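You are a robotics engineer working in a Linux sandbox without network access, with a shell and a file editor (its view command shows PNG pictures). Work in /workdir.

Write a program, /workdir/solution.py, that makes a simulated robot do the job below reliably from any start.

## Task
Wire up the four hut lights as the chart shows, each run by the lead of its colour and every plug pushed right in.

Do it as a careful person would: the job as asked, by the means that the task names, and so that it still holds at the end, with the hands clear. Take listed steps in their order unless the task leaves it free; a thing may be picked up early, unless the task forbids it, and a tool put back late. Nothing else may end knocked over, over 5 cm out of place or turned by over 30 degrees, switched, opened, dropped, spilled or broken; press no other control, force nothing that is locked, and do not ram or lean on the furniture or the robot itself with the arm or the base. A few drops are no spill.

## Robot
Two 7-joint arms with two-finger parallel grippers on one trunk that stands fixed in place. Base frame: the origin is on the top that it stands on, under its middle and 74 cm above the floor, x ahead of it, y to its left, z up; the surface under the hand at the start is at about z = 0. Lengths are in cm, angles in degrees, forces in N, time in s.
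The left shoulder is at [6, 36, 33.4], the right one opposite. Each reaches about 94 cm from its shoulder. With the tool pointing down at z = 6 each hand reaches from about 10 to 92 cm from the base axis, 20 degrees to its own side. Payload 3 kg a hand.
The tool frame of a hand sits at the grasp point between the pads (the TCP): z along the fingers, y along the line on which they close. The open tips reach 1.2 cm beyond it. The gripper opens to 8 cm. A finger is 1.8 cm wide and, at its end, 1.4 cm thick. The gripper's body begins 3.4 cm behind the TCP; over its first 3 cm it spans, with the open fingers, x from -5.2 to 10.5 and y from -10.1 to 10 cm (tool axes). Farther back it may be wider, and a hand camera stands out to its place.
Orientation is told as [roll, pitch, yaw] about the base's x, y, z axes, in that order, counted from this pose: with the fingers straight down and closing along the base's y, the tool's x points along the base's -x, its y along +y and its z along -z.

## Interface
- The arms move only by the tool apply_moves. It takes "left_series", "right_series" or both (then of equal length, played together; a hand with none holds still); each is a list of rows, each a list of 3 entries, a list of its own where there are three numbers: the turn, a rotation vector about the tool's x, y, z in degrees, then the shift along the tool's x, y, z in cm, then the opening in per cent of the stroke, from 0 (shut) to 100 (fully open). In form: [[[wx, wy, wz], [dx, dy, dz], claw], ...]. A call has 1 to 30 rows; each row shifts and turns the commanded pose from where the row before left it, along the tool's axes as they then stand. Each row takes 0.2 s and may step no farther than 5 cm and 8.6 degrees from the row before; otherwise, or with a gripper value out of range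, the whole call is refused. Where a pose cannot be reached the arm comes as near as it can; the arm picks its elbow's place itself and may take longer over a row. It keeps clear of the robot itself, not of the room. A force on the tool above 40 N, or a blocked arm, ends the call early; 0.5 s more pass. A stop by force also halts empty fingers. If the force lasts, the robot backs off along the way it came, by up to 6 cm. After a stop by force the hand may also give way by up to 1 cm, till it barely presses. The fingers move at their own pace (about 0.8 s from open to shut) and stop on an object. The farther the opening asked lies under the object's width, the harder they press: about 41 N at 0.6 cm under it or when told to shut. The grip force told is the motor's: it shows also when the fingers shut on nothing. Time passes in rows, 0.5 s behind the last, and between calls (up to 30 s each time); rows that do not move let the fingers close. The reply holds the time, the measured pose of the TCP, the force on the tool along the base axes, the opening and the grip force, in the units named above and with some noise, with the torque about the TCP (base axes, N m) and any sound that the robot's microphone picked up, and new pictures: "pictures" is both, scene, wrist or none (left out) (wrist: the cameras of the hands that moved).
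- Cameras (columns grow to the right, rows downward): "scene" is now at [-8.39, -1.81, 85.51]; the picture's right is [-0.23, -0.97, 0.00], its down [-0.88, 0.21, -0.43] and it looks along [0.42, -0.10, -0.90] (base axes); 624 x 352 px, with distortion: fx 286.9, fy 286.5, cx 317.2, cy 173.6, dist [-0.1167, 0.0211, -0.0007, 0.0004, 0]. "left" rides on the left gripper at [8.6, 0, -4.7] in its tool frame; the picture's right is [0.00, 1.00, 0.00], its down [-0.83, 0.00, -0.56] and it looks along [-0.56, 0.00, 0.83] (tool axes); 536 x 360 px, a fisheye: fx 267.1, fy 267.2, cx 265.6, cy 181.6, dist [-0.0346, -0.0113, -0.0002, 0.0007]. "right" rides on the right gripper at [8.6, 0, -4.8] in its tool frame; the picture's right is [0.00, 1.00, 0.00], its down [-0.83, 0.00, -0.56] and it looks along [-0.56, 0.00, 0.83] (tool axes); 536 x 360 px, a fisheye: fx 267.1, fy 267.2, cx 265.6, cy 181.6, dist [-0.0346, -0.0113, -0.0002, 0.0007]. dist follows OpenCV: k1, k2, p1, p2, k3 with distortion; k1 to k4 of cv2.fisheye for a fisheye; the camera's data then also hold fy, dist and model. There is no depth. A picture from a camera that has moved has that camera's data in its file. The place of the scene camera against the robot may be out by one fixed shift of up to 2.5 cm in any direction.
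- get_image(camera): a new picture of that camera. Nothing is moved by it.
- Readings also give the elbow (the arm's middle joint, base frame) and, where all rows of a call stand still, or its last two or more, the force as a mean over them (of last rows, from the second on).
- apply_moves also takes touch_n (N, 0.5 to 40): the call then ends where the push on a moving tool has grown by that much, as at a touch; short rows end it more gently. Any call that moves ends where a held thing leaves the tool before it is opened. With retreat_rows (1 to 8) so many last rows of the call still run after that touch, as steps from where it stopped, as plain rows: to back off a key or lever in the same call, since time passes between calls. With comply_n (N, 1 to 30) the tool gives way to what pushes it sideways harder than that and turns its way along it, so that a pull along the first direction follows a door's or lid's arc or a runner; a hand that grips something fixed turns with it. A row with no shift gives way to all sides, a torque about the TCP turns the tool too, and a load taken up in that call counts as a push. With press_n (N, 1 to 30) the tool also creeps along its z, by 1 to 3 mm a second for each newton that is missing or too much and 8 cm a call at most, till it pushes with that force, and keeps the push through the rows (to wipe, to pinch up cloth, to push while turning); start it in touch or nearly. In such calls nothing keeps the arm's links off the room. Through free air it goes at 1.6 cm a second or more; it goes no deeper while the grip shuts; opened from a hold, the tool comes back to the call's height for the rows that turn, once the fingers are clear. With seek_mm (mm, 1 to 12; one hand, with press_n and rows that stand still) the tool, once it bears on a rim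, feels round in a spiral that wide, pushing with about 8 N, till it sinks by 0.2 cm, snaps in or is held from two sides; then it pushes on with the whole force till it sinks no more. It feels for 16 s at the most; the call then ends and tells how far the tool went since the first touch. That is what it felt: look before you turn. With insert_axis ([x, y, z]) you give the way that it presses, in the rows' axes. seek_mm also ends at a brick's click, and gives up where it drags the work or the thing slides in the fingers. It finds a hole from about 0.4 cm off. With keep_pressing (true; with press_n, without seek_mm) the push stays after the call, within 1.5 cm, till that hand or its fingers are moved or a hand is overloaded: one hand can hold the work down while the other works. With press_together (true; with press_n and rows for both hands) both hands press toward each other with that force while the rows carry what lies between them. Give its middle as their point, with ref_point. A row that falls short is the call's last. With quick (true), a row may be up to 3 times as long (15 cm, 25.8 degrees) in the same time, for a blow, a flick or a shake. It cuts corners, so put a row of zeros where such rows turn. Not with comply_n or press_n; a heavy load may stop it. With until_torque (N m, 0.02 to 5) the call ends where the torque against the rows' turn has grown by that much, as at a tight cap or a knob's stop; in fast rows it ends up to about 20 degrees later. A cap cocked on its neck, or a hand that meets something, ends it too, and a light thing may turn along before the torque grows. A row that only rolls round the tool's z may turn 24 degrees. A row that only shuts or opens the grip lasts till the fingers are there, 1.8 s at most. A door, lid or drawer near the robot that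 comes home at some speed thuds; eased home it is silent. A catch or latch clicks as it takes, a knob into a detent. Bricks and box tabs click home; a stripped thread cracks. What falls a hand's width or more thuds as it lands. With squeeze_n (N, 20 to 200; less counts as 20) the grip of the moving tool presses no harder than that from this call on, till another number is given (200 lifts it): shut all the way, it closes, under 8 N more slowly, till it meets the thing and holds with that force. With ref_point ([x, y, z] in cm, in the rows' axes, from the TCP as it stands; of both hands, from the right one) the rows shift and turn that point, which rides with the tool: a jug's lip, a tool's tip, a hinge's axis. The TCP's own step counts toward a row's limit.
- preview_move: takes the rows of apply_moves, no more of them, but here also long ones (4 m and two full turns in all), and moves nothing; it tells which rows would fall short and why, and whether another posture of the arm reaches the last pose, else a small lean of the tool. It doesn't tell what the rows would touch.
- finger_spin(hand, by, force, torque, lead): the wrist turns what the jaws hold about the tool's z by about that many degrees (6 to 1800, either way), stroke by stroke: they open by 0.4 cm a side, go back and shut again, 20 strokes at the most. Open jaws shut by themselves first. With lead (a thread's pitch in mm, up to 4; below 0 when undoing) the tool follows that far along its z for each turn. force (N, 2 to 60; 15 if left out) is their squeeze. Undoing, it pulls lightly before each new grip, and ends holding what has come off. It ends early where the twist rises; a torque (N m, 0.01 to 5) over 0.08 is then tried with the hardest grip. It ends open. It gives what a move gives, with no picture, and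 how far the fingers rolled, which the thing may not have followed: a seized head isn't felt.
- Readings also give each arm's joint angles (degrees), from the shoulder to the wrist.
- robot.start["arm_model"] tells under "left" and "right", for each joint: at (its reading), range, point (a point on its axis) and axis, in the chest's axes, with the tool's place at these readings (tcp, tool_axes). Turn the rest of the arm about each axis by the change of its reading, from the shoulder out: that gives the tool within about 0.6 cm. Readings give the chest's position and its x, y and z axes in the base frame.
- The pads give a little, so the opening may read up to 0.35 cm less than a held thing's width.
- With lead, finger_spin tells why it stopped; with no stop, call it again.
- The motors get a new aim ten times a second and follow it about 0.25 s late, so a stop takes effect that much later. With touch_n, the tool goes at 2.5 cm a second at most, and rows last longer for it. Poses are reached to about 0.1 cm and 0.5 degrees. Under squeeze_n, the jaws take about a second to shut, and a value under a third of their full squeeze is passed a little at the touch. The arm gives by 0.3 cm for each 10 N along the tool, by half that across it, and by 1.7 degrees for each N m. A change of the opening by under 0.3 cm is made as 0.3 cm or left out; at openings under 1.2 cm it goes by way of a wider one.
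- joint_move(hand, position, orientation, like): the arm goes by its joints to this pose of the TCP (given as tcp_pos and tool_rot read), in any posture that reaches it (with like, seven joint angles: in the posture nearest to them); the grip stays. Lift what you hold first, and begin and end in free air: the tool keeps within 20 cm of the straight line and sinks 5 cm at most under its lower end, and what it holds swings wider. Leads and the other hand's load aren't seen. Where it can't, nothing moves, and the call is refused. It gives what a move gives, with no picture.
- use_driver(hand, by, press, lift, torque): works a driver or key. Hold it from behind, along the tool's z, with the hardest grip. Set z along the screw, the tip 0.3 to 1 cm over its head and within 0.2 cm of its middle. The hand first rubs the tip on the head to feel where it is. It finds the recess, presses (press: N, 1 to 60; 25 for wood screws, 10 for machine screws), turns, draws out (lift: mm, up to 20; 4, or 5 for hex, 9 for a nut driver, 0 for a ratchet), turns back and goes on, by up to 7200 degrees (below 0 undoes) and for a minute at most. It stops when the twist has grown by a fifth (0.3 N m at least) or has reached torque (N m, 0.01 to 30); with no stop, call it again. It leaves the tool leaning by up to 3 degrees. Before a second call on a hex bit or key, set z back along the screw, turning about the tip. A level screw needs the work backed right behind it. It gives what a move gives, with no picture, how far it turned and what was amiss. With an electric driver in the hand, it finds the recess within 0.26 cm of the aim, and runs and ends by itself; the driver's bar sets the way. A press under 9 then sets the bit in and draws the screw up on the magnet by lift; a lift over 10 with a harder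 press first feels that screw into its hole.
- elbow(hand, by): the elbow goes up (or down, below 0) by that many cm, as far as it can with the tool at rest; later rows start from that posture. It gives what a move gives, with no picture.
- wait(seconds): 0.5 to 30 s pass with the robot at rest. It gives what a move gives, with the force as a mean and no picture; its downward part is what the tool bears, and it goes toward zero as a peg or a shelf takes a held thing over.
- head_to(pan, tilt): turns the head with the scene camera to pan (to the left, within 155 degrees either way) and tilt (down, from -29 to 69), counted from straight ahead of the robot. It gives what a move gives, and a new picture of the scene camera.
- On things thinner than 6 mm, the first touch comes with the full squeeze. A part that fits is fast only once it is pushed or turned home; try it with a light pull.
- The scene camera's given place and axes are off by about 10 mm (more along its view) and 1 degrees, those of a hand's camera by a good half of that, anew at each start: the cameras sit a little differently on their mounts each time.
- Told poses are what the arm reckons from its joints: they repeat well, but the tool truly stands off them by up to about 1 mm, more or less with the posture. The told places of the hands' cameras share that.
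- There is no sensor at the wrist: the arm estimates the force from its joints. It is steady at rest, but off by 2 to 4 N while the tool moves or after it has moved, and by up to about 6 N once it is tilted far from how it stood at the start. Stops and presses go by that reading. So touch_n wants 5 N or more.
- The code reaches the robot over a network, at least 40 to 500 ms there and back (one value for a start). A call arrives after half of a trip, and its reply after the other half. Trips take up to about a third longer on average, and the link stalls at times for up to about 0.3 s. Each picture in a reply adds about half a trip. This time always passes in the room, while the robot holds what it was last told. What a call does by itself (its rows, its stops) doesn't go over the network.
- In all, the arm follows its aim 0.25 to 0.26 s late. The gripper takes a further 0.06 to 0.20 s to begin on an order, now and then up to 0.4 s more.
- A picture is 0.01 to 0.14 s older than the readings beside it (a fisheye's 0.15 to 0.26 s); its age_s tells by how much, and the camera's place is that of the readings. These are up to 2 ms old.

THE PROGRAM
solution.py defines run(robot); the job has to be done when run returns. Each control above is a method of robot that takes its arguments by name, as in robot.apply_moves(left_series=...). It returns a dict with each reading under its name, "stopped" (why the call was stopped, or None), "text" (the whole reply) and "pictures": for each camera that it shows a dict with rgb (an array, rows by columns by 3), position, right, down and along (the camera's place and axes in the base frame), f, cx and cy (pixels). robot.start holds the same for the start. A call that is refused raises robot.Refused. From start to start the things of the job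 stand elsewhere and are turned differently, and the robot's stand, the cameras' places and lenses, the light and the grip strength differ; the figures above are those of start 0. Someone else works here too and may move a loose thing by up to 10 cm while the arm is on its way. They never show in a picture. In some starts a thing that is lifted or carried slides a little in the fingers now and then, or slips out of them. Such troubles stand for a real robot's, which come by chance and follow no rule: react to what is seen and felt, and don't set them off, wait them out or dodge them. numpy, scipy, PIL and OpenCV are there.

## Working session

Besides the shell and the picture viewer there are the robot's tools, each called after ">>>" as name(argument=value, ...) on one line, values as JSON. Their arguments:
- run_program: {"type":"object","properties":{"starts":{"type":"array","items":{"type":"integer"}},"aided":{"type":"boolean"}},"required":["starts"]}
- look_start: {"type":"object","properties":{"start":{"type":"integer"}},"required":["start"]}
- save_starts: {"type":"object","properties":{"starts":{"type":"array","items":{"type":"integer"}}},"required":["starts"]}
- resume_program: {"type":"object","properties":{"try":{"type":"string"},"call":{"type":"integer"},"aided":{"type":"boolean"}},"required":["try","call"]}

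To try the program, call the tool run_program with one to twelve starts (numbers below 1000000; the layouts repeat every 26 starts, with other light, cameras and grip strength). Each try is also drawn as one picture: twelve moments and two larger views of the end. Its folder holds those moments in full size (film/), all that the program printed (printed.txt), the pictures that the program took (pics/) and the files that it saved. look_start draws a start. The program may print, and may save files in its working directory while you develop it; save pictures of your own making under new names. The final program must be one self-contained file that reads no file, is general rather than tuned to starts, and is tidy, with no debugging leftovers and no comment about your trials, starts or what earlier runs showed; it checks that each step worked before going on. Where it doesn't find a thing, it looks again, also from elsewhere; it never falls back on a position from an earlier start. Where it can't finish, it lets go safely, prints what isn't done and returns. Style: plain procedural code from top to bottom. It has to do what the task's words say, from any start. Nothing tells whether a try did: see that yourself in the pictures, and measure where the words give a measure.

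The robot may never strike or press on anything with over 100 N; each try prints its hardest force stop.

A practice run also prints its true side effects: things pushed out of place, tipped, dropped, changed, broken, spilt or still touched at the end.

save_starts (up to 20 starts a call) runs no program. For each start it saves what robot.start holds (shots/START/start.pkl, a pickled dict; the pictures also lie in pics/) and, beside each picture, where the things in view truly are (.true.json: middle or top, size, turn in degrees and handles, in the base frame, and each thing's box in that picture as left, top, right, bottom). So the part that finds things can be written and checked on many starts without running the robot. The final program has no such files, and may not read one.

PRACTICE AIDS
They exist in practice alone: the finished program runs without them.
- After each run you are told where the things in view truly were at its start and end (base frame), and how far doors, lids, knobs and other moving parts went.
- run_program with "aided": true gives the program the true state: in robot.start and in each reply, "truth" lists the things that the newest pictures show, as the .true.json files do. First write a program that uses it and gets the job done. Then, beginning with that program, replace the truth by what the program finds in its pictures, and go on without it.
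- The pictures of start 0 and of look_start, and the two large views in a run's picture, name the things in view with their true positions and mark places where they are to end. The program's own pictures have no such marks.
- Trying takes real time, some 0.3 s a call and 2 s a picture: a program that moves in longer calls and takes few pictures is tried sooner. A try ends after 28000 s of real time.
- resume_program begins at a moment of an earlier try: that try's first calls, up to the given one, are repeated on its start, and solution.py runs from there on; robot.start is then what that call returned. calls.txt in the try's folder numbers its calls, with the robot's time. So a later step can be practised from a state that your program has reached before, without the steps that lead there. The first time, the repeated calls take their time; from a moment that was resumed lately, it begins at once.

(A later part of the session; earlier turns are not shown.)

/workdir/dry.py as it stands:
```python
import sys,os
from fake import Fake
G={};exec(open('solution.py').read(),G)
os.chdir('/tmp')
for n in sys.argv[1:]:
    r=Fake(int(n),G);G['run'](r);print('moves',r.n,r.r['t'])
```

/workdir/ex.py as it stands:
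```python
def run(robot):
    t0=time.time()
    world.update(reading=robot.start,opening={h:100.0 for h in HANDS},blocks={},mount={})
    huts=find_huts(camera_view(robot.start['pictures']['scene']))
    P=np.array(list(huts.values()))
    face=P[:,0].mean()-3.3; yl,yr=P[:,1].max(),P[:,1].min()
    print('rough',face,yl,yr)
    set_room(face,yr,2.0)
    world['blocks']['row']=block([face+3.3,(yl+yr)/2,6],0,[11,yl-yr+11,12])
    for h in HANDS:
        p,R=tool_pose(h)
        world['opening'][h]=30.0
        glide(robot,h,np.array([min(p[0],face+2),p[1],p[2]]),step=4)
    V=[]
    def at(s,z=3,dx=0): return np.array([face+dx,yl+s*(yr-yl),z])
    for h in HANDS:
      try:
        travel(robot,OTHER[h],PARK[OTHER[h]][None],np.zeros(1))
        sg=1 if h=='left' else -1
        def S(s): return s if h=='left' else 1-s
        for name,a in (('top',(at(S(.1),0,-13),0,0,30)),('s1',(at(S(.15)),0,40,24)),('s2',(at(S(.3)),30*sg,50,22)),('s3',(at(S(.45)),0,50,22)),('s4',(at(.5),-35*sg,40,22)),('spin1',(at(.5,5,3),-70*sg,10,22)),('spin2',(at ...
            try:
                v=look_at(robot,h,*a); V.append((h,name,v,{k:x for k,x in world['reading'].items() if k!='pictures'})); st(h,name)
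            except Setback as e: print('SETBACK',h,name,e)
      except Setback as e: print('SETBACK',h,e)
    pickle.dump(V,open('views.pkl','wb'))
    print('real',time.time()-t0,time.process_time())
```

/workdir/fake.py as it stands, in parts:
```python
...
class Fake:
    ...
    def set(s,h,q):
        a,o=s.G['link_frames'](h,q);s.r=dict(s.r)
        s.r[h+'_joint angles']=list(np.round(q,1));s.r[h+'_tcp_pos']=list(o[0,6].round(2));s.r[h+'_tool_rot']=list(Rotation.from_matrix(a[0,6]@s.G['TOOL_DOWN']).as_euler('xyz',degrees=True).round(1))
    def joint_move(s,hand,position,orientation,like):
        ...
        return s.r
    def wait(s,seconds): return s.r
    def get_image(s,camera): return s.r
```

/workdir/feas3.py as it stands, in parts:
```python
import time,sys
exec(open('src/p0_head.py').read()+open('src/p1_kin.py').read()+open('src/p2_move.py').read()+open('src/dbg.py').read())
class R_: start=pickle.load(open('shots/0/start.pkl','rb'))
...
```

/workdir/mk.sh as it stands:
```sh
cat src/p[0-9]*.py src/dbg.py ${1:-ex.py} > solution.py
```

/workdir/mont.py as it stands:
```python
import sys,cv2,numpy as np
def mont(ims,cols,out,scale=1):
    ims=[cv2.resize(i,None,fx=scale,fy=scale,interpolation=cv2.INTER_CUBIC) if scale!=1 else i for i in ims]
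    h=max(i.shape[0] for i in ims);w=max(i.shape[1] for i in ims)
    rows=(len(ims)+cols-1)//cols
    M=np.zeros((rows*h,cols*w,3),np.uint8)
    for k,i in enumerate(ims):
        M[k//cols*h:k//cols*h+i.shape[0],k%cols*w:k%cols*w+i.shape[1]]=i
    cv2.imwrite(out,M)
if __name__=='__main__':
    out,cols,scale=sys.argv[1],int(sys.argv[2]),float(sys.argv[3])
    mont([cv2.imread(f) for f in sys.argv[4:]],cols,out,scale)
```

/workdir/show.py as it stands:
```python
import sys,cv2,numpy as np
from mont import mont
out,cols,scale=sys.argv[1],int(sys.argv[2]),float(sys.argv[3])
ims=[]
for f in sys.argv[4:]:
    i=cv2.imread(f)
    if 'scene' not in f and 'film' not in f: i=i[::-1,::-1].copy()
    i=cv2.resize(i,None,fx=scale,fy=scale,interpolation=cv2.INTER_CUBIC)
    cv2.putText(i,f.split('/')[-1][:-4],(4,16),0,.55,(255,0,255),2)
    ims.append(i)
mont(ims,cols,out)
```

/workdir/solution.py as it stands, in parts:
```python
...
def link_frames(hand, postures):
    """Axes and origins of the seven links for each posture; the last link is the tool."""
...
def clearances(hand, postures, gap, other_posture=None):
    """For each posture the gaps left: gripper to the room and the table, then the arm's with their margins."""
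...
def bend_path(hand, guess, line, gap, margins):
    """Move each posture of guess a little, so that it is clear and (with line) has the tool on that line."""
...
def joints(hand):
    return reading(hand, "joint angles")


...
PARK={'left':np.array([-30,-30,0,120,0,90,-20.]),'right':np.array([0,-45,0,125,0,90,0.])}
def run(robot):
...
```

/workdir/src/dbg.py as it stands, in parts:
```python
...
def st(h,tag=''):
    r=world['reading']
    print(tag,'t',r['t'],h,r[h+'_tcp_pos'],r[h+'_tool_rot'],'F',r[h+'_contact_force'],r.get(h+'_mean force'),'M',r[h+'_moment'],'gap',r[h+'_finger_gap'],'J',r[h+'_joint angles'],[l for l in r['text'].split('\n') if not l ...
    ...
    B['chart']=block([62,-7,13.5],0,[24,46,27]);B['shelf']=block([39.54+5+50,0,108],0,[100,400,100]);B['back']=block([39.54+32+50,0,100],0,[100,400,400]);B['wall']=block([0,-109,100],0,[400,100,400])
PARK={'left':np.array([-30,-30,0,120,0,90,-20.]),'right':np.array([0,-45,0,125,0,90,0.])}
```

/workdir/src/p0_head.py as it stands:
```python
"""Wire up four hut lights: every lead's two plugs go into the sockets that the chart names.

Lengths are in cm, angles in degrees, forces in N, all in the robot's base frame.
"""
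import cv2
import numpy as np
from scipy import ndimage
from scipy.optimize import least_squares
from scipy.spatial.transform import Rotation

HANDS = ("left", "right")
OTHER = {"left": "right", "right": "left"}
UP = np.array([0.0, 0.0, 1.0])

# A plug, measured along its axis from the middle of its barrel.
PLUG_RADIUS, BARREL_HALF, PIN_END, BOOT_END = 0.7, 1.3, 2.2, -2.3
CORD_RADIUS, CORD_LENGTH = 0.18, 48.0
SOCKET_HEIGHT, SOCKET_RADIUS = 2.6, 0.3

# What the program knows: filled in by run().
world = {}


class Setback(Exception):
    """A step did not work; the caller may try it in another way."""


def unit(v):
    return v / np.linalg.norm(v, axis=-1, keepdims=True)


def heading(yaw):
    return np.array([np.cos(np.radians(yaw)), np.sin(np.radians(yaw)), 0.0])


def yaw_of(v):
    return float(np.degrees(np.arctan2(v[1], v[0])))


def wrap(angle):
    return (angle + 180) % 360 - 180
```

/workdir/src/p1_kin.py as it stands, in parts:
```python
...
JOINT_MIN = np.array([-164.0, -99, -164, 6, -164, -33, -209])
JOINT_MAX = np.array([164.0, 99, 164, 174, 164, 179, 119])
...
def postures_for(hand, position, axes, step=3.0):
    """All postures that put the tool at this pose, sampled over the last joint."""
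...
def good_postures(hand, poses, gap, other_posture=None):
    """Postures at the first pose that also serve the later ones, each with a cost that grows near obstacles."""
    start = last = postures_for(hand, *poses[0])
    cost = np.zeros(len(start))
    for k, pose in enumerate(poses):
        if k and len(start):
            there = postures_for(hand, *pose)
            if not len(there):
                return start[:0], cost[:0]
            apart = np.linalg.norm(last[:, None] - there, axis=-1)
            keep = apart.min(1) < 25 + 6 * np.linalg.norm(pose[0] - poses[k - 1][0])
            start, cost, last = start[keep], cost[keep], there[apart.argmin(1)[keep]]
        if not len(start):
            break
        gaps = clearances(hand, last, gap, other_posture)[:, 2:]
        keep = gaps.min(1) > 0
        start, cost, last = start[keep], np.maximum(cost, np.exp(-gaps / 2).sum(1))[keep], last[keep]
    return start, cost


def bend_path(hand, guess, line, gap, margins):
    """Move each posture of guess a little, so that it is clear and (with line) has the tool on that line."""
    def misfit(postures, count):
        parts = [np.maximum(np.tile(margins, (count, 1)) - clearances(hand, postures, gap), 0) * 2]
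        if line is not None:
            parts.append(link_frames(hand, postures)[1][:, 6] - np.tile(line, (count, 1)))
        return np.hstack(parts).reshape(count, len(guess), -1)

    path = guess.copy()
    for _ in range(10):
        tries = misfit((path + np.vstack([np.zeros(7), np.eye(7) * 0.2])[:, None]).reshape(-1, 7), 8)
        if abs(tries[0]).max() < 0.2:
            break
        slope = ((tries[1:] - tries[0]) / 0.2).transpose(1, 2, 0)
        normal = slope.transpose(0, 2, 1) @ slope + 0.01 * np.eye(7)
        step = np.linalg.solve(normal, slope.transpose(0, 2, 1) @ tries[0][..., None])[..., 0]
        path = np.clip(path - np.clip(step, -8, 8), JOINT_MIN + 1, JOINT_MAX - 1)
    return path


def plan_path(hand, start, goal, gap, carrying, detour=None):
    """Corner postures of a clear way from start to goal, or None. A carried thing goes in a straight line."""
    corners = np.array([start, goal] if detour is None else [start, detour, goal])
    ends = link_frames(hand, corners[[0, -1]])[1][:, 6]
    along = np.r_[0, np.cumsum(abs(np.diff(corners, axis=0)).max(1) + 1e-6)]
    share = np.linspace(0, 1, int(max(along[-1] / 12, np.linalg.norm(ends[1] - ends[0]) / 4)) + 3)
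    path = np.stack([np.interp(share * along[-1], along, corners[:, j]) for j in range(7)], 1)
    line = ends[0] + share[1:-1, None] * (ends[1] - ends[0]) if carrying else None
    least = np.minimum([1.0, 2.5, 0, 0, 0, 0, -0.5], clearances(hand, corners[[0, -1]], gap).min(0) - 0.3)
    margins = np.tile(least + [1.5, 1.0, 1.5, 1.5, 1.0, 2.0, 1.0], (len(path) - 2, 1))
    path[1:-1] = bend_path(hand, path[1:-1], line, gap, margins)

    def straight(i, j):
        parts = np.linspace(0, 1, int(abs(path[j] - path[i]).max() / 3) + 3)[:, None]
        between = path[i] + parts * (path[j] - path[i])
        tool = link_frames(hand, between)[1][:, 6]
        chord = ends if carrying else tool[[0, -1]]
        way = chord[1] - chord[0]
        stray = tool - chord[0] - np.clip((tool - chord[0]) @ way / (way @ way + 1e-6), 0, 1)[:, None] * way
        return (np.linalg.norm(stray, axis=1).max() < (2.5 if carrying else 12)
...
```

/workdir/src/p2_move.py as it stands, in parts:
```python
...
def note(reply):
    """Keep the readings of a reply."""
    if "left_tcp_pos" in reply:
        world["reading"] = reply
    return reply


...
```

```bash
cd /workdir && sed -i 's/list(np.round(q,1))/np.round(q,1).tolist()/; s/list(o\[0,6\].round(2))/o[0,6].round(2).tolist()/; s/list(Rotation.from_matrix(a\[0,6\]@s.G\[.TOOL_DOWN.\]).as_euler(.xyz.,degrees=True).round(1))/Rotation.from_matrix(a[0,6]@s.G["TOOL_DOWN"]).as_euler("xyz",degrees=True).round(1).tolist()/' fake.py && cat > t1.py <<'EOF'
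import sys,os
from fake import Fake
exec(open('solution.py').read())
os.chdir('/tmp')
r=Fake(0,globals());run(r)
q=joints('left');g=PARK['left']
P=q+np.linspace(0,1,12)[:,None]*(g-q)
print(np.c_[P,link_frames('left',P)[1][:,6],link_frames('left',P)[1][:,3],clearances('left',P,2.4)].round(0))
print(link_frames('right',PARK['right'])[1][0])
EOF
python t1.py | cut -c1-220 | tail -32
```

```text
rough 39.80000000000003 19.800000000001347 -43.39999999999955
top t 5.228189720483277 left [31.23, 13.48, 21.23] [0.0, 34.3, 0.0] F [0.0, 0.0, 0.0] None M [0.0, 0.0, 0.0] gap 2.4 J [31.0, -7.9, 1.5, 145.7, 18.6, 73.0, 22.0] []
s1 t 6.691413986583322 left [33.4, 10.32, 17.51] [0.0, -5.7, 0.0] F [0.0, 0.0, 0.0] None M [0.0, 0.0, 0.0] gap 2.4 J [31.5, -14.4, 13.6, 162.8, -1.4, 27.2, 46.0] []
s2 t 8.341413986583323 left [32.87, -1.41, 14.9] [-0.0, -15.7, 18.0] F [0.0, 0.0, 0.0] None M [0.0, 0.0, 0.0] gap 2.4 J [40.9, 3.9, 14.9, 146.0, -33.6, 30.0, 103.0] []
s3 t 9.241413986583323 left [32.51, -8.64, 14.9] [0.0, -15.7, -0.0] F [0.0, 0.0, 0.0] None M [0.0, 0.0, 0.0] gap 2.4 J [42.9, 11.3, 17.1, 136.8, -36.4, 29.1, 91.0] []
s4 t 10.691413986583322 left [35.09, -9.8, 15.98] [0.0, -5.7, -23.0] F [0.0, 0.0, 0.0] None M [0.0, 0.0, 0.0] gap 2.4 J [38.2, 13.3, 19.3, 131.9, -14.5, 31.6, 46.0] []
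spin1 t 12.491413986583323 left [43.39, -13.41, 20.77] [-0.0, 24.3, -70.0] F [0.0, 0.0, 0.0] None M [0.0, 0.0, 0.0] gap 2.4 J [71.1, 36.0, -20.9, 85.3, 4.6, 84.0, -20.0] []
spin2 t 14.741413986583323 left [43.66, -10.31, 20.77] [-0.0, 24.3, 60.0] F [0.0, 0.0, 0.0] None M [0.0, 0.0, 0.0] gap 2.4 J [81.9, 19.2, -37.4, 118.7, 48.4, 49.6, 73.0] []
top2 t 16.035963392625593 left [31.23, -24.44, 21.23] [-0.0, 34.3, -0.0] F [0.0, 0.0, 0.0] None M [0.0, 0.0, 0.0] gap 2.4 J [75.1, 38.4, -21.4, 83.0, 41.0, 85.2, 43.0] []
SETBACK right the left arm found no way
real 2.3614726066589355 2.976371177
[[ 75.  38. -21.  83.  41.  85.  43.  31. -24.  21.  16.  12.  53.  10.  20.  10.   9.  35.  10.  24.]
 [ 66.  32. -19.  86.  37.  86.  37.  39. -19.  25.  18.  16.  56.   8.  24.   4.  13.  34.  14.  26.]
 [ 56.  26. -18.  90.  34.  86.  32.  46. -12.  29.  20.  20.  58.   7.  28.  -1.  18.  34.  19.  29.]
 [ 46.  20. -16.  93.  30.  87.  26.  51.  -4.  33.  20.  24.  60.   7.  31.  -4.  21.  33.  26.  31.]
 [ 37.  14. -14.  96.  26.  87.  20.  55.   5.  36.  19.  28.  62.   7.  34.  -6.  20.  33.  31.  30.]
 [ 27.   7. -12. 100.  22.  87.  14.  57.  13.  39.  17.  32.  64.   6.  38. -10.  20.  33.  37.  29.]
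 [ 18.   1. -10. 103.  19.  88.   9.  57.  22.  42.  15.  35.  65.   4.  40. -13.  20.  32.  44.  28.]
 [  8.  -5.  -8. 107.  15.  88.   3.  56.  30.  45.  11.  36.  66.   1.  43. -16.  20.  32.  47.  26.]
 [ -1. -11.  -6. 110.  11.  89.  -3.  53.  38.  47.   8.  37.  66.  -1.  46. -19.  20.  31.  48.  25.]
 [-11. -18.  -4. 113.   7.  89.  -9.  50.  45.  49.   4.  36.  66.  -3.  48. -14.  21.  31.  48.  24.]
 [-20. -24.  -2. 117.   4.  90. -14.  45.  51.  51.   1.  34.  66.  -4.  50.  -8.  21.  30.  47.  22.]
 [-30. -30.   0. 120.   0.  90. -20.  39.  55.  52.  -1.  32.  65.  -1.  51.  -2.  18.  30.  44.  21.]]
[[  6.   -36.    33.4 ]
 [  6.   -36.    33.4 ]
 [  6.   -36.    33.4 ]
 [-10.51 -36.    61.58]
 [ 25.87 -36.    76.37]
 [ 25.87 -36.    76.37]
 [ 38.13 -36.    57.51]]
```

```bash
cd /workdir && python - <<'EOF'
s=open('src/dbg.py').read()
s=s.replace("PARK={'left':np.array([-30,-30,0,120,0,90,-20.]),'right':np.array([0,-45,0,125,0,90,0.])}","PARK={'left':np.array([-15,-50,0,150,0,100,-20.]),'right':np.array([0,-55,0,150,0,95,0.])}")
open('src/dbg.py','w').write(s)
s=open('ex.py').read()
s=s.replace("    V=[]\n","    V=[]\n    if abs(robot.start['left_tcp_pos'][0]-62.51)<.01:\n        for pan in (150,90,-90,-150): note(robot.head_to(pan=pan,tilt=35))\n        note(robot.head_to(pan=0,tilt=69))\n")
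s=s.replace("; st(h,name)","")
open('ex.py','w').write(s)
EOF
sh mk.sh; sed -i 's/    def wait(s,seconds): return s.r/    def wait(s,seconds): return s.r\n    def head_to(s,**k): return s.r/' fake.py; python dry.py $(seq 0 25) | grep -v ^real | cut -c1-200
```

```text
rough 39.80000000000003 19.800000000001347 -43.39999999999955
SETBACK right the left arm found no way
moves 10 13.892219497696509
rough 42.900000000000034 21.40000000000137 -42.999999999999545
SETBACK right the left arm found no way
moves 9 13.267946590004422
rough 38.40000000000003 20.60000000000136 -41.79999999999953
SETBACK right the left arm found no way
moves 9 12.673123555397826
rough 42.50000000000003 19.40000000000134 -45.39999999999958
SETBACK right the left arm found no way
moves 9 13.096471675267317
rough 41.900000000000034 21.40000000000137 -42.59999999999954
SETBACK right the left arm found no way
moves 10 14.014203155050017
rough 41.70000000000003 19.40000000000134 -44.59999999999957
SETBACK right the left arm found no way
moves 9 13.304166846794416
rough 40.60000000000003 20.200000000001353 -42.999999999999545
SETBACK right the left arm found no way
moves 9 13.040578156947408
rough 42.400000000000034 22.20000000000138 -42.59999999999954
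SETBACK right the left arm found no way
moves 9 13.038174670233506
rough 40.800000000000026 27.00000000000145 -38.19999999999948
SETBACK right the left arm found no way
moves 11 14.109706554457688
rough 35.700000000000024 23.800000000001404 -39.399999999999494
SETBACK right the left arm found no way
moves 14 17.138740265549377
rough 40.400000000000034 19.40000000000134 -44.999999999999574
SETBACK right the left arm found no way
moves 10 13.804410079541531
rough 39.900000000000034 19.800000000001347 -44.999999999999574
SETBACK right the left arm found no way
moves 11 14.775070256009318
rough 41.90000000000003 19.000000000001336 -42.999999999999545
SETBACK right the left arm found no way
moves 10 13.929046028133474
rough 40.50000000000003 16.200000000001296 -47.39999999999961
SETBACK right the left arm found no way
moves 9 13.13288050472612
rough 38.700000000000024 14.600000000001273 -49.399999999999636
SETBACK left top2 the left arm found no way
SETBACK right the left arm found no way
moves 9 12.182990790191765
rough 41.40000000000003 22.600000000001387 -41.39999999999952
SETBACK right the left arm found no way
moves 9 12.717202352223747
rough 38.50000000000003 21.000000000001364 -43.39999999999955
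SETBACK right the left arm found no way
moves 12 15.815971436602844
rough 40.300000000000026 21.000000000001364 -42.999999999999545
moves 23 29.531466803611085
rough 40.300000000000026 21.000000000001364 -43.39999999999955
SETBACK right the left arm found no way
moves 9 12.912270972124634
rough 42.60000000000002 26.200000000001438 -37.79999999999947
SETBACK right the left arm found no way
moves 9 13.240196146934037
rough 39.70000000000003 20.200000000001353 -42.59999999999954
SETBACK right the left arm found no way
moves 10 13.792329944353733
rough 40.300000000000026 14.200000000001268 -48.99999999999963
SETBACK left top2 the left arm found no way
SETBACK right the left arm found no way
moves 10 13.471002451275211
rough 42.10000000000003 19.000000000001336 -46.19999999999959
SETBACK right the left arm found no way
moves 10 13.790200050603508
rough 41.10000000000003 20.60000000000136 -43.39999999999955
SETBACK right the left arm found no way
moves 9 13.015652827230445
rough 41.00000000000003 23.800000000001404 -39.7999999999995
SETBACK right the left arm found no way
moves 9 12.759870962678917
rough 36.800000000000026 27.400000000001455 -36.99999999999946
moves 26 33.74670899651879
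```

```bash
cd /workdir && cat > t1.py <<'EOF'
import sys,os
from fake import Fake
exec(open('solution.py').read())
os.chdir('/tmp')
r=Fake(1,globals());run(r)
q=joints('left');g=PARK['left']
P=q+np.linspace(0,1,12)[:,None]*(g-q)
print(np.c_[P,link_frames('left',P)[1][:,6],link_frames('left',P)[1][:,3],clearances('left',P,2.4)].round(0))
P=bend_path('left',P,None,2.4,np.tile([2.5,3.5,1.5,1.5,1,2,.5],(12,1)))
print(np.c_[P,link_frames('left',P)[1][:,6],link_frames('left',P)[1][:,3],clearances('left',P,2.4)].round(0))
print(joints('right'))
EOF
python t1.py | cut -c1-220 | tail -32
```

```text
rough 42.900000000000034 21.40000000000137 -42.999999999999545
SETBACK right the left arm found no way
real 1.4257206916809082 2.10657321
[[ 60.  39.  -5.  80.  31.  84.  46.  34. -24.  21.  20.  14.  53.  10.  20.   9.  13.  36.   5.  24.]
 [ 54.  31.  -5.  87.  28.  85.  40.  40. -17.  26.  20.  18.  56.  11.  24.   5.  16.  35.  10.  27.]
 [ 47.  22.  -4.  93.  26.  87.  34.  44. -10.  30.  20.  22.  59.  11.  28.   1.  19.  34.  15.  30.]
 [ 40.  14.  -4.  99.  23.  88.  28.  46.  -3.  33.  19.  26.  62.  11.  31.  -3.  21.  33.  19.  29.]
 [ 33.   6.  -3. 106.  20.  90.  22.  47.   4.  36.  16.  30.  64.  12.  34.  -6.  20.  32.  25.  27.]
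 [ 26.  -2.  -3. 112.  17.  91.  16.  47.  12.  38.  13.  33.  65.   9.  36.  -8.  20.  30.  31.  24.]
 [ 19. -10.  -2. 118.  14.  93.  10.  45.  19.  40.   9.  35.  66.   7.  38. -10.  20.  29.  36.  22.]
 [ 12. -18.  -2. 125.  11.  94.   4.  43.  25.  41.   4.  37.  66.   6.  39. -11.  20.  27.  41.  19.]
 [  6. -26.  -1. 131.   9.  96.  -2.  40.  30.  41.  -0.  37.  65.   7.  39.  -8.  20.  23.  46.  17.]
 [ -1. -34.  -1. 137.   6.  97.  -8.  36.  35.  41.  -5.  36.  64.  10.  39.  -4.  19.  20.  47.  14.]
 [ -8. -42.  -0. 144.   3.  99. -14.  31.  39.  40.  -9.  34.  62.  14.  39.   1.  17.  16.  45.  12.]
 [-15. -50.   0. 150.   0. 100. -20.  27.  42.  39. -12.  31.  60.  18.  37.   5.  15.  12.  42.   9.]]
[[ 60.  39.  -5.  80.  31.  84.  46.  34. -24.  21.  20.  14.  53.  10.  20.   9.  13.  36.   5.  24.]
 [ 54.  31.  -5.  87.  28.  85.  40.  40. -17.  26.  20.  18.  56.  11.  24.   5.  16.  35.  10.  27.]
 [ 47.  23.  -4.  93.  26.  87.  34.  43. -10.  29.  20.  22.  59.  11.  27.   2.  19.  34.  16.  30.]
 [ 41.  19.  -3. 103.  23.  88.  28.  43.  -3.  27.  20.  25.  61.   9.  25.   2.  21.  32.  21.  28.]
 [ 34.  13.  -3. 112.  20.  90.  22.  43.   5.  26.  19.  28.  62.   8.  25.   1.  20.  30.  27.  24.]
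 [ 27.   6.  -2. 120.  17.  91.  16.  42.  13.  27.  17.  31.  64.   9.  26.   2.  20.  28.  32.  21.]
 [ 19.  -1.  -2. 126.  14.  94.  10.  41.  20.  29.  13.  34.  65.  11.  27.   2.  20.  27.  38.  19.]
 [ 13.  -9.  -2. 134.  11.  96.   4.  37.  26.  29.   9.  36.  66.  14.  28.   2.  20.  22.  42.  15.]
 [  8. -41.   2. 131.   8.  95.  -2.  36.  27.  50.  -9.  38.  63.   6.  48.   2.  20.  23.  40.  17.]
 [ -2. -43.  -2. 137.   6.  97.  -8.  34.  36.  46. -10.  36.  62.   9.  44.   2.  19.  20.  47.  14.]
 [ -8. -44.  -1. 144.   3.  98. -14.  31.  39.  41. -10.  34.  62.  14.  39.   2.  17.  16.  45.  12.]
 [-15. -50.   0. 150.   0. 100. -20.  27.  42.  39. -12.  31.  60.  18.  37.   5.  15.  12.  42.   9.]]
[  0. -55.   0. 150.   0.  95.   0.]
```

```bash
cd /workdir && python - <<'EOF'
s=open('src/p1_kin.py').read()
a=s.index('def bend_path'); b=s.index('def plan_path')
s=s[:a]+'''def bend_path(hand, path, line, gap, margins):
    """Bend a path between its ends, so that it is short, clear and (with line) has the tool on that line."""
    count = len(path) - 2

    def misfit(postures):
        parts = [np.maximum(margins - clearances(hand, postures.reshape(-1, 7), gap), 0).reshape(8, count, -1) * 2]
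        if line is not None:
            parts.append(link_frames(hand, postures.reshape(-1, 7))[1][:, 6].reshape(8, count, 3) - line)
        return np.concatenate(parts, -1)

    path, pull = path.copy(), 0.02
    chain = pull * np.kron(2 * np.eye(count) - np.eye(count, k=1) - np.eye(count, k=-1), np.eye(7))
    for _ in range(14):
        tries = misfit(path[1:-1] + np.vstack([np.zeros(7), np.eye(7) * 0.2])[:, None])
        if abs(tries[0]).max() < 1.0:
            break
        slope = ((tries[1:] - tries[0]) / 0.2).transpose(1, 0, 2)
        normal = block_diag(*(slope @ slope.transpose(0, 2, 1) + 0.01 * np.eye(7))) + chain
        downhill = (slope @ tries[0][..., None])[..., 0] - pull * np.diff(path, 2, axis=0)
        step = np.linalg.solve(normal, downhill.ravel()).reshape(count, 7)
        path[1:-1] = np.clip(path[1:-1] - step / max(1, abs(step).max() / 12), JOINT_MIN + 1, JOINT_MAX - 1)
    return path


'''+s[b:]
s=s.replace('''    margins = np.tile(least + [1.5, 1.0, 1.5, 1.5, 1.0, 2.0, 1.0], (len(path) - 2, 1))
    path[1:-1] = bend_path(hand, path[1:-1], line, gap, margins)
''','''    path = bend_path(hand, path, line, gap, least + [1.5, 1.0, 1.5, 1.5, 1.0, 2.0, 1.0])
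''')
open('src/p1_kin.py','w').write(s)
s=open('src/p0_head.py').read()
s=s.replace("from scipy.optimize","from scipy.linalg import block_diag\nfrom scipy.optimize")
open('src/p0_head.py','w').write(s)
EOF
sh mk.sh; time python dry.py $(seq 0 25) | grep -v ^rough | cut -c1-200 | paste - - 
```

```text
real 1.1244094371795654 1.751148232	moves 25 31.514439481705356
real 0.8535332679748535 2.60464916	moves 22 29.633239434115083
real 0.9685459136962891 3.572896723	moves 23 30.585269236284958
real 0.870305061340332 4.443406997	moves 24 33.37234601693923
real 0.9089195728302002 5.349597995	moves 24 30.94324448256429
real 1.076923131942749 6.422898227	moves 25 34.2139032235844
real 0.8663346767425537 7.287822448	moves 23 29.855823450599658
real 0.9033565521240234 8.190691586	moves 23 29.96278658067417
real 0.9145908355712891 9.101738766	moves 24 30.90778350373112
real 1.8042466640472412 10.88574023	moves 31 36.324209991213785
real 1.0523624420166016 11.92940953	moves 25 33.65921089834726
real 0.8799116611480713 12.808819529	moves 26 35.007794669560525
real 1.095339059829712 13.903367691	moves 24 30.849434530103274
SETBACK right the left arm found no way	real 3.3102240562438965 17.210338613
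moves 9 13.13288050472612	SETBACK left top2 the left arm found no way
real 9.809195041656494 27.017147614	moves 23 32.35491926329808
real 0.7053020000457764 27.722674085	moves 22 29.53243237883423
real 0.5093331336975098 28.232206921	moves 26 32.78717454885444
real 0.5741469860076904 28.806616292	moves 25 31.228154570877436
real 0.4847412109375 29.291672588	moves 23 29.808544249649277
real 0.812021017074585 30.10323855	moves 22 29.97901249643499
real 0.8628685474395752 30.965670681	moves 24 30.600709858085043
SETBACK left top2 the left arm found no way	real 9.269121885299683 40.213207676
moves 23 33.10676151737218	real 0.9747049808502197 41.188278371
moves 25 34.416136525803886	SETBACK right the left arm found no way
real 1.9191508293151855 43.102880057	moves 9 13.015652827230445
real 0.980811595916748 44.081045945	moves 22 29.4270164395488
real 1.4161293506622314 45.49702036	moves 25 32.136472541899366
real	0m45.578s
user	0m42.205s
sys	0m3.449s
```

```bash
cd /workdir && cat > t1.py <<'EOF'
import sys,os
from fake import Fake
exec(open('solution.py').read())
os.chdir('/tmp')
_pt=plan_travel
def plan_travel(hand,start,goals,costs,gap,carrying):
    r=_pt(hand,start,goals,costs,gap,carrying)
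    if r is None:
        g=goals[np.argmin(costs + np.linalg.norm(goals - start, axis=1) / 250)]
        P=start+np.linspace(0,1,12)[:,None]*(g-start)
        print(len(goals),np.c_[P,link_frames(hand,P)[1][:,6],link_frames(hand,P)[1][:,4],clearances(hand,P,2.4)].round(0))
        P=bend_path(hand,P,None,2.4,np.array([2.5,3.5,1.5,1.5,1,2,.5]))
        print(np.c_[P,link_frames(hand,P)[1][:,6],link_frames(hand,P)[1][:,4],clearances(hand,P,2.4)].round(0))
    return r
for s in (13,14): r=Fake(s,globals());run(r)
EOF
python t1.py | cut -c1-220 | tail -62
```

```text
rough 40.50000000000003 16.200000000001296 -47.39999999999961
1 [[-98. -50. 144.  69.  53.  94.  43.  32. -28.  21.  38. -22.  42.  10.  20.  11.   6.  36.   0.   7.]
 [-90. -50. 131.  76.  48.  95.  37.  36. -22.  21.  39. -20.  43.   7.  19.   9.   4.  35.   2.  13.]
 [-83. -50. 118.  83.  43.  96.  32.  41. -16.  23.  40. -16.  45.   8.  21.   6.   3.  34.   5.  18.]
 [-75. -50. 105.  91.  39.  96.  26.  44.  -9.  27.  40. -12.  49.  10.  26.   1.   2.  33.   8.  19.]
 [-68. -50.  92.  98.  34.  96.  20.  45.  -2.  33.  40.  -7.  54.  12.  31.  -4.   1.  32.  13.  19.]
 [-60. -50.  78. 106.  29.  97.  14.  45.   5.  39.  38.  -1.  59.   7.  37.  -9.  -0.  31.  17.  19.]
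 [-53. -50.  65. 113.  24.  98.   9.  44.  12.  44.  36.   5.  64.   2.  42.  -7.   0.  28.  22.  19.]
 [-45. -50.  52. 120.  19.  98.   3.  41.  20.  47.  34.  13.  67.   2.  45.  -5.   1.  24.  28.  19.]
 [-38. -50.  39. 128.  14.  98.  -3.  38.  27.  48.  31.  21.  69.   4.  46.  -3.   4.  21.  32.  18.]
 [-30. -50.  26. 135.  10.  99.  -9.  34.  33.  47.  29.  28.  68.   7.  45.  -0.   7.  18.  34.  15.]
 [-23. -50.  13. 143.   5. 100. -14.  30.  38.  44.  27.  35.  66.  11.  42.   1.  10.  15.  38.  12.]
 [-15. -50.   0. 150.   0. 100. -20.  27.  42.  39.  26.  41.  61.  16.  37.   3.  15.  12.  42.   9.]]
[[-98. -50. 144.  69.  53.  94.  43.  32. -28.  21.  38. -22.  42.  10.  20.  11.   6.  36.   0.   7.]
 [-91. -48. 132.  76.  48.  95.  37.  36. -23.  22.  39. -19.  44.   9.  21.   8.   5.  35.   2.  12.]
 [-82. -46. 122.  83.  43.  96.  32.  36. -19.  25.  37. -18.  47.  11.  23.   5.   3.  35.   2.  16.]
 [-73. -43. 112.  90.  38.  97.  26.  36. -14.  28.  35. -15.  50.  14.  26.   1.   2.  34.   3.  20.]
 [-58. -38. 101.  93.  33.  98.  20.  32. -15.  35.  29. -14.  57.  14.  34.   2.   1.  33.  -2.  24.]
 [-49. -39.  87.  99.  28.  97.  14.  34.  -9.  40.  29. -10.  62.   9.  38.   1.   2.  32.   3.  23.]
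 [-40. -42.  72. 105.  24.  98.   9.  36.  -2.  44.  28.  -4.  65.   5.  42.   1.   2.  31.  10.  22.]
 [-34. -47.  58. 113.  19.  98.   3.  37.   7.  48.  28.   3.  68.   4.  46.   2.   2.  27.  18.  20.]
 [-29. -49.  43. 122.  14.  99.  -3.  36.  18.  50.  27.  12.  70.   3.  49.   1.   5.  23.  28.  19.]
 [-24. -51.  29. 131.  10.  99.  -8.  34.  28.  50.  27.  23.  70.   5.  48.   1.   8.  20.  35.  17.]
 [-20. -50.  14. 140.   5.  99. -14.  31.  36.  45.  27.  33.  67.  10.  44.   2.  11.  17.  38.  13.]
 [-15. -50.   0. 150.   0. 100. -20.  27.  42.  39.  26.  41.  61.  16.  37.   3.  15.  12.  42.   9.]]
SETBACK right the left arm found no way
real 3.311434268951416 3.897708663
rough 38.700000000000024 14.600000000001273 -49.399999999999636
48 [[-92. -26. 139. 111.  53.  52.  76.  43. -16.  21.  38.  -6.  40.   3.  19.   4.  10.  28.  14.   9.]
 [-82. -17. 133. 107.  45.  55.  77.  38. -21.  32.  35.  -8.  51.  14.  31.  -2.  11.  29.   1.  12.]
 [-71.  -9. 127. 103.  38.  58.  77.  34. -22.  43.  31.  -7.  60.   4.  41.  -3.  14.  31.  -1.  14.]
 [-61.   0. 121.  99.  30.  61.  78.  31. -22.  52.  30.  -5.  67.   3.  50.  -1.  19.  32.  -2.  16.]
 [-50.   9. 115.  95.  23.  64.  78.  30. -20.  59.  30.  -2.  72.   5.  57.  -1.  21.  34.   1.  16.]
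 [-40.  18. 108.  91.  15.  67.  79.  31. -19.  63.  33.   0.  75.   4.  60.  -4.  21.  35.   3.  16.]
 [-29.  27. 102.  87.   8.  70.  79.  33. -18.  63.  37.   1.  75.   1.  61.  -7.  21.  36.   5.  15.]
 [-18.  35.  96.  84.   0.  73.  80.  36. -19.  61.  41.  -0.  72.  -2.  58. -12.  21.  37.   6.  15.]
 [ -8.  44.  90.  80.  -8.  76.  80.  38. -21.  54.  44.  -4.  67.  -4.  52. -14.  20.  38.   4.  15.]
 [  3.  53.  84.  76. -15.  79.  81.  38. -25.  45.  46.  -9.  59.   2.  43. -12.  20.  39.   1.  15.]
 [ 13.  62.  77.  72. -23.  82.  81.  35. -28.  34.  45. -15.  50.  14.  32.  -1.  20.  40.  -3.  14.]
 [ 24.  71.  71.  68. -30.  85.  82.  30. -30.  21.  41. -21.  39.  10.  20.   6.  20.  41.   4.  11.]]
[[-92. -26. 139. 111.  53.  52.  76.  43. -16.  21.  38.  -6.  40.   3.  19.   4.  10.  28.  14.   9.]
 [-81. -20. 134. 112.  45.  52.  78.  37. -19.  27.  33.  -8.  46.  11.  25.   3.  10.  28.   5.  11.]
 [-69. -11. 129. 114.  38.  52.  79.  30. -21.  32.  28.  -8.  51.  16.  31.   2.  12.  28.   2.  13.]
 [-57.  -2. 123. 118.  32.  49.  81.  26. -21.  36.  25.  -7.  54.  14.  35.   4.  16.  27.  -2.  15.]
 [-50.   5. 114.  91.  21.  47.  81.  34. -24.  66.  28.  -3.  74.   3.  62.   1.  21.  34.   2.  14.]
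 [-37.  11. 109.  86.  17.  50.  85.  30. -24.  71.  27.  -3.  78.   7.  66.   2.  21.  36.   1.  13.]
 [-24.  17. 103.  82.  11.  53.  87.  28. -24.  74.  28.  -2.  80.   8.  68.   1.  21.  37.   3.  12.]
 [-11.  24.  96.  77.   5.  56.  87.  27. -25.  73.  29.  -4.  79.   8.  68.  -1.  21.  38.   1.  12.]
 [  1.  30.  89.  74.  -1.  60.  87.  28. -28.  69.  32.  -7.  76.   7.  64.  -3.  20.  39.  -3.  12.]
 [  8.  60.  73.  76.  -9.  69.  86.  40. -29.  34.  48. -12.  47.  13.  32.   0.  20.  39.   2.  13.]
 [ 15.  66.  72.  71. -20.  76.  84.  37. -29.  28.  47. -16.  43.  10.  26.   4.  20.  40.   1.  13.]
 [ 24.  71.  71.  68. -30.  85.  82.  30. -30.  21.  41. -21.  39.  10.  20.   6.  20.  41.   4.  11.]]
SETBACK left top2 the left arm found no way
real 9.578055381774902 13.473391376
```

```bash
cd /workdir && python - <<'EOF'
s=open('src/p1_kin.py').read()
s=s.replace("""    start = last = postures_for(hand, *poses[0])
    cost = np.zeros(len(start))
""","""    start = last = postures_for(hand, *poses[0])
    cost = np.zeros(len(start))
""")
s=s.replace("""        start, cost, last = start[keep], np.maximum(cost, np.exp(-gaps / 2).sum(1))[keep], last[keep]
    return start, cost
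""","""        start, cost, last = start[keep], np.maximum(cost, np.exp(-gaps / 2).sum(1))[keep], last[keep]
    return start, cost + np.maximum(abs(start[:, 2]) - 50, 0) / 80
""")
open('src/p1_kin.py','w').write(s)
s=open('ex.py').read()
s=s.replace("for pan in (150,90,-90,-150): note(robot.head_to(pan=pan,tilt=35))","for pan,tl in ((150,20),(70,20),(0,-10),(0,30),(-70,10),(-150,20)): note(robot.head_to(pan=pan,tilt=tl))")
open('ex.py','w').write(s)
EOF
sh mk.sh; time python dry.py $(seq 0 25) | grep -v ^rough | cut -c1-200 | paste - - - -
```

```text
real 1.2109992504119873 1.875332988	moves 26 34.77612548717569	real 0.8313686847686768 2.705185958	moves 22 30.08270437444515
real 1.1951565742492676 3.887981143	moves 24 34.449713093693376	real 0.8602683544158936 4.738769842	moves 24 33.65024185400855
real 0.9963231086730957 5.733807235	moves 24 31.051357787147953	real 1.0930874347686768 6.826442465	moves 24 34.02827996661144
real 0.9575164318084717 7.778614517	moves 24 33.41698342622202	real 0.8523356914520264 8.627717795	moves 23 30.472491598846613
real 1.3265392780303955 9.953691674	moves 25 33.2767516427349	SETBACK right the left arm found no way	real 1.5114736557006836 11.448015472
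moves 12 15.504512198108984	real 1.4146101474761963 12.857490236	moves 25 33.96891879158766	SETBACK right the left arm found no way
real 1.5393149852752686 14.381813283	moves 10 13.619996160145998	real 1.178551435470581 15.552586824	moves 24 30.680145152877536
SETBACK right the left arm found no way	real 1.953608512878418 17.491419446	moves 9 13.297205007354947	real 1.3046562671661377 18.795045558
moves 27 37.064689853568495	real 1.070197582244873 19.860337099	moves 23 30.21390791505444	real 1.402768850326538 21.241698475
moves 28 36.50788850777671	real 1.2064769268035889 22.441702838	moves 26 34.73248344770977	real 1.0417659282684326 23.478787428
moves 24 33.271061061778866	real 1.3054497241973877 24.777938329	moves 22 30.74230923738837	real 1.1473455429077148 25.922848369
moves 25 33.864308787723786	real 0.9021732807159424 26.823438605	moves 26 36.44236585286676	real 0.5602095127105713 27.38404691
moves 25 34.629053870621604	SETBACK right the left arm found no way	real 0.9739391803741455 28.358131864	moves 9 13.015652827230445
real 0.7814288139343262 29.139430515	moves 23 31.28138525203495	real 1.089324951171875 30.228615784	moves 26 32.55309183435726
real	0m30.312s
user	0m28.076s
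sys	0m2.206s
```

>>> run_program(starts=[0,9,15], aided=true)

```text
start 0: the program ran to its end; ended at 90 s after 70 calls; force stops 0; side effects: none; picture: runs/012_start0/film.png
truly, at the start (base frame, cm): black lead middle [26.6, -17.6, 0.3]; black plug middle [26.1, 8.9, 0.7], turned 180.0 degrees; black plug middle [26.4, -44.0, 0.7], turned -1.0 degrees; yellow lead middle [35.3, -24.1, 0.3]; yellow plug middle [33.1, 2.4, 0.7], turned 3.0 degrees; yellow plug middle [37.6, -50.7, 0.7], turned -173.0 degrees; blue lead middle [31.3, -12.9, 0.3]; blue plug middle [36.8, 12.6, 0.7], turned 157.0 degrees; blue plug middle [29.9, -39.5, 0.7], turned -21.0 degrees; red lead middle [28.5, 0.0, 0.3]; red plug middle [32.7, 26.2, 0.7], turned -26.0 degrees; red plug middle [24.4, -26.2, 0.7], turned 178.0 degrees; green lead middle [21.1, -14.3, 0.3]; green plug middle [19.6, 12.3, 0.7], turned -2.0 degrees; green plug middle [22.6, -40.8, 0.7], turned -171.0 degrees; wiring chart middle [60.2, -7.2, 13.3], turned -85.0 degrees
truly, at the end (base frame, cm): black lead middle [26.6, -17.6, 0.3]; black plug middle [26.1, 8.9, 0.7], turned 180.0 degrees; black plug middle [26.4, -44.0, 0.7], turned -1.0 degrees; yellow lead middle [35.3, -24.1, 0.3]; yellow plug middle [33.1, 2.4, 0.7], turned 3.0 degrees; yellow plug middle [37.6, -50.7, 0.7], turned -173.0 degrees; blue lead middle [31.3, -12.9, 0.3]; blue plug middle [36.8, 12.6, 0.7], turned 157.0 degrees; blue plug middle [29.9, -39.5, 0.7], turned -21.0 degrees; red lead middle [28.5, 0.0, 0.3]; red plug middle [32.7, 26.2, 0.7], turned -26.0 degrees; red plug middle [24.4, -26.2, 0.7], turned 178.0 degrees; green lead middle [21.1, -14.3, 0.3]; green plug middle [19.6, 12.3,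 0.7], turned -2.0 degrees; green plug middle [22.6, -40.8, 0.7], turned -171.0 degrees; wiring chart middle [60.2, -7.2, 13.3], turned -85.0 degrees
rough 39.80000000000003 19.800000000001347 -43.39999999999955
DBG refused left [51. 37. 11. 85. 23. 78. 52.] [[ 9.8 19.9  6.9 15.3 35.4  3.4 24.3]] it found no way there; nothing moved
DBG refused left [ 75.  38. -21.  83.  41.  85.  43.] [[ 9.8 19.9 10.1  8.8 34.6  2.  23.6]] it found no way there; nothing moved
real 59.54400563240051 2.194221113

start 9: the program ran to its end; ended at 37 s after 30 calls; force stops 0; side effects: none; picture: runs/012_start9/film.png
truly, at the start (base frame, cm): black lead middle [23.7, -12.3, 0.3]; black plug middle [23.2, 14.3, 0.7], turned 0.0 degrees; black plug middle [24.3, -38.9, 0.7], turned -178.0 degrees; yellow lead middle [30.1, -19.9, 0.3]; yellow plug middle [30.1, 6.6, 0.7], turned -1.0 degrees; yellow plug middle [30.0, -46.4, 0.7], turned -179.0 degrees; blue lead middle [30.1, -2.5, 0.3]; blue plug middle [28.5, 24.0, 0.7], turned -176.0 degrees; blue plug middle [31.4, -29.1, 0.7], turned -1.0 degrees; red lead middle [19.3, 6.3, 0.3]; red plug middle [19.3, 32.9, 0.7], turned -8.0 degrees; red plug middle [19.3, -20.3, 0.7], turned -10.0 degrees; green lead middle [18.2, -17.7, 0.3]; green plug middle [17.5, 8.9, 0.7], turned -4.0 degrees; wiring chart middle [54.2, -6.9, 13.3], turned -87.0 degrees
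truly, at the end (base frame, cm): black lead middle [23.7, -12.3, 0.3]; black plug middle [23.2, 14.3, 0.7], turned 0.0 degrees; black plug middle [24.3, -38.9, 0.7], turned -178.0 degrees; yellow lead middle [30.1, -19.9, 0.3]; yellow plug middle [30.1, 6.6, 0.7], turned -1.0 degrees; yellow plug middle [30.0, -46.4, 0.7], turned -179.0 degrees; blue lead middle [30.1, -2.5, 0.3]; blue plug middle [28.5, 24.0, 0.7], turned -176.0 degrees; blue plug middle [31.4, -29.1, 0.7], turned -1.0 degrees; red lead middle [19.3, 6.3, 0.3]; red plug middle [19.3, 32.9, 0.7], turned -8.0 degrees; red plug middle [19.3, -20.3, 0.7], turned -10.0 degrees; green lead middle [18.2, -17.7, 0.3]; green plug middle [17.5, 8.9, 0.7], turned -4.0 degrees; green plug middle [19.0, -44.3, 0.7], turned -172.0 degrees; wiring chart middle [46.9, -8.7, 9.0], turned -79.0 degrees
rough 35.700000000000024 23.800000000001404 -39.399999999999494
SETBACK right the left arm found no way
real 24.46180534362793 1.719652573

start 15: the program ran to its end; ended at 78 s after 57 calls; force stops 0; side effects: none; picture: runs/012_start15/film.png
truly, at the start (base frame, cm): black lead middle [23.3, -23.3, 0.3]; black plug middle [11.5, 0.4, 0.7], turned 25.0 degrees; black plug middle [29.6, -48.4, 0.7], turned 180.0 degrees; yellow lead middle [34.4, -16.4, 0.3]; yellow plug middle [31.9, 9.9, 0.7], turned 16.0 degrees; yellow plug middle [33.4, -42.9, 0.7], turned 177.0 degrees; blue lead middle [37.0, 1.3, 0.3]; blue plug middle [37.2, 27.9, 0.7], turned -131.0 degrees; blue plug middle [36.5, -25.3, 0.7], turned -6.0 degrees; red lead middle [31.7, -14.2, 0.4]; red plug middle [28.6, 11.9, 0.7], turned -177.0 degrees; red plug middle [32.6, -40.1, 0.7], turned -10.0 degrees;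 green lead middle [16.4, -13.5, 0.3]; green plug middle [16.4, 13.1, 0.7], turned -3.0 degrees; green plug middle [16.5, -40.2, 0.7], turned -178.0 degrees; wiring chart middle [62.1, -13.9, 13.3], turned -92.0 degrees
truly, at the end (base frame, cm): black lead middle [23.3, -23.3, 0.3]; black plug middle [11.5, 0.4, 0.7], turned 25.0 degrees; black plug middle [29.6, -48.4, 0.7], turned 180.0 degrees; yellow lead middle [34.4, -16.4, 0.3]; yellow plug middle [31.9, 9.9, 0.7], turned 16.0 degrees; yellow plug middle [33.4, -42.9, 0.7], turned 177.0 degrees; blue lead middle [37.0, 1.3, 0.3]; blue plug middle [37.2, 27.9, 0.7], turned -131.0 degrees; blue plug middle [36.5, -25.3, 0.7], turned -6.0 degrees; red lead middle [31.7, -14.2, 0.4]; red plug middle [28.6, 11.9, 0.7], turned -177.0 degrees; red plug middle [32.6, -40.1, 0.7], turned -10.0 degrees; green lead middle [16.4, -13.5, 0.3]; green plug middle [16.4, 13.1, 0.7], turned -3.0 degrees; green plug middle [16.5, -40.2, 0.7], turned -178.0 degrees; wiring chart middle [62.1, -13.9, 13.3], turned -92.0 degrees
rough 41.40000000000003 22.600000000001387 -41.39999999999952
real 48.87130641937256 1.896542179
```

View /workdir/runs/012_start9/film.png

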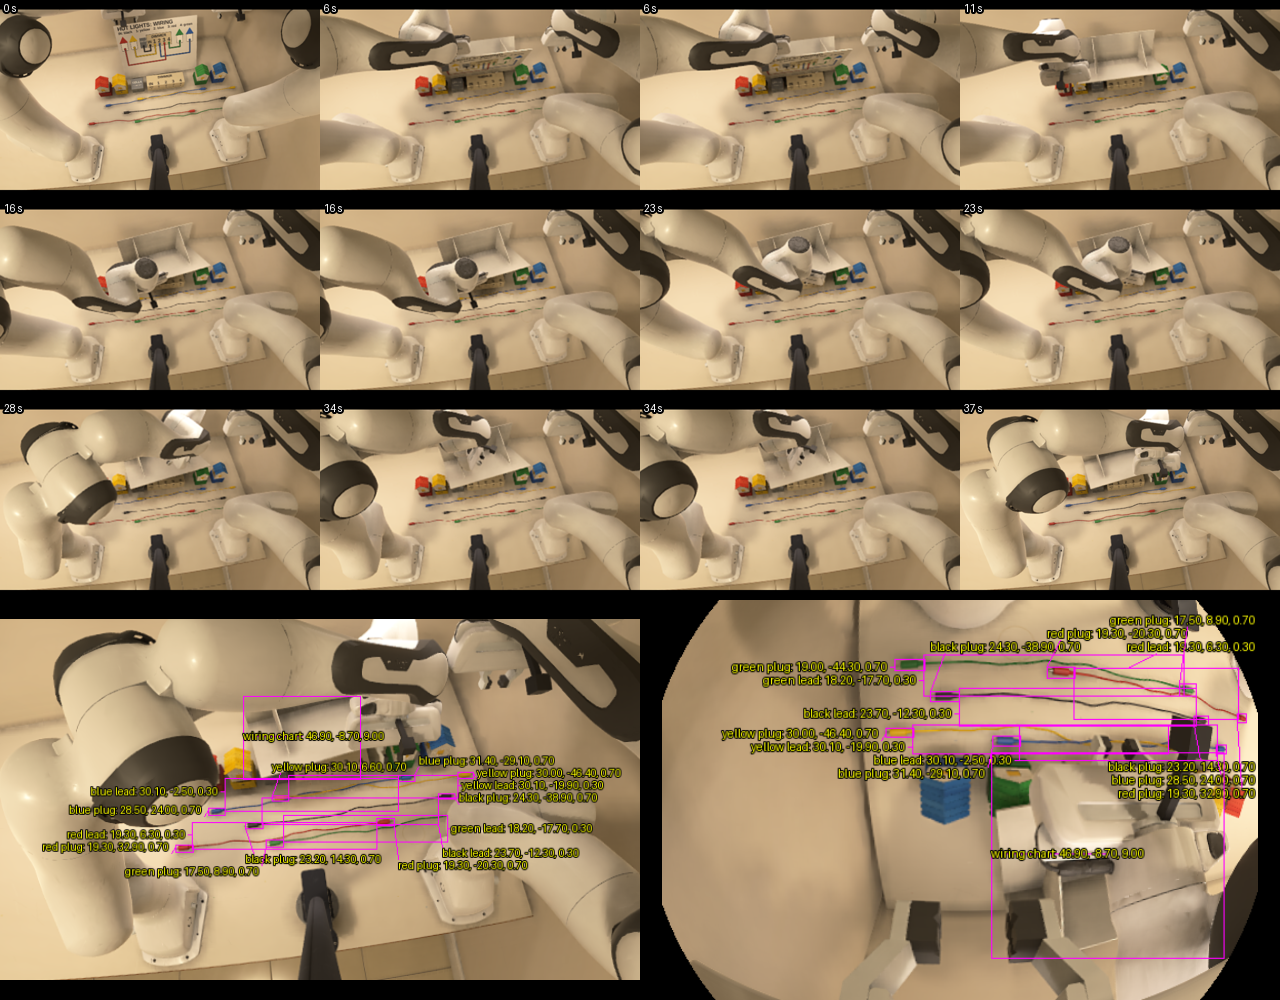

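```bash
cd /workdir && cat runs/012_start9/calls.txt | cut -c1-260; ls runs/012_start0/pics; python show.py v/a.png 2 1.2 $(ls runs/012_start0/pics/*scene.png | tail -7 | head -6)
```

```text
1 2.0 s apply_moves
2 4.4 s apply_moves
3 5.6 s joint_move
4 6.7 s joint_move
5 7.9 s joint_move
6 9.4 s joint_move
7 10.6 s wait
8 10.7 s get_image
9 12.4 s joint_move
10 13.6 s wait
11 13.8 s get_image
12 16.4 s joint_move
13 17.6 s wait
14 17.8 s get_image
15 19.1 s joint_move
16 20.3 s wait
17 20.4 s get_image
18 22.5 s joint_move
19 23.7 s wait
20 23.9 s get_image
21 26.4 s joint_move
22 27.9 s joint_move
23 29.1 s wait
24 29.2 s get_image
25 32.5 s joint_move
26 33.7 s wait
27 33.9 s get_image
28 35.8 s joint_move
29 36.9 s wait
30 37.1 s get_image
000_left.json
000_left.png
000_right.json
000_right.png
000_scene.json
000_scene.png
003_scene.json
003_scene.png
004_scene.json
004_scene.png
005_scene.json
005_scene.png
006_scene.json
006_scene.png
007_scene.json
007_scene.png
008_scene.json
008_scene.png
009_scene.json
009_scene.png
015_left.json
015_left.png
018_left.json
018_left.png
022_left.json
022_left.png
025_left.json
025_left.png
029_left.json
029_left.png
034_left.json
034_left.png
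037_left.json
037_left.png
044_left.json
044_left.png
055_right.json
055_right.png
058_right.json
058_right.png
062_right.json
062_right.png
067_right.json
067_right.png
071_right.json
071_right.png
074_right.json
074_right.png
078_right.json
078_right.png
081_right.json
081_right.png
```

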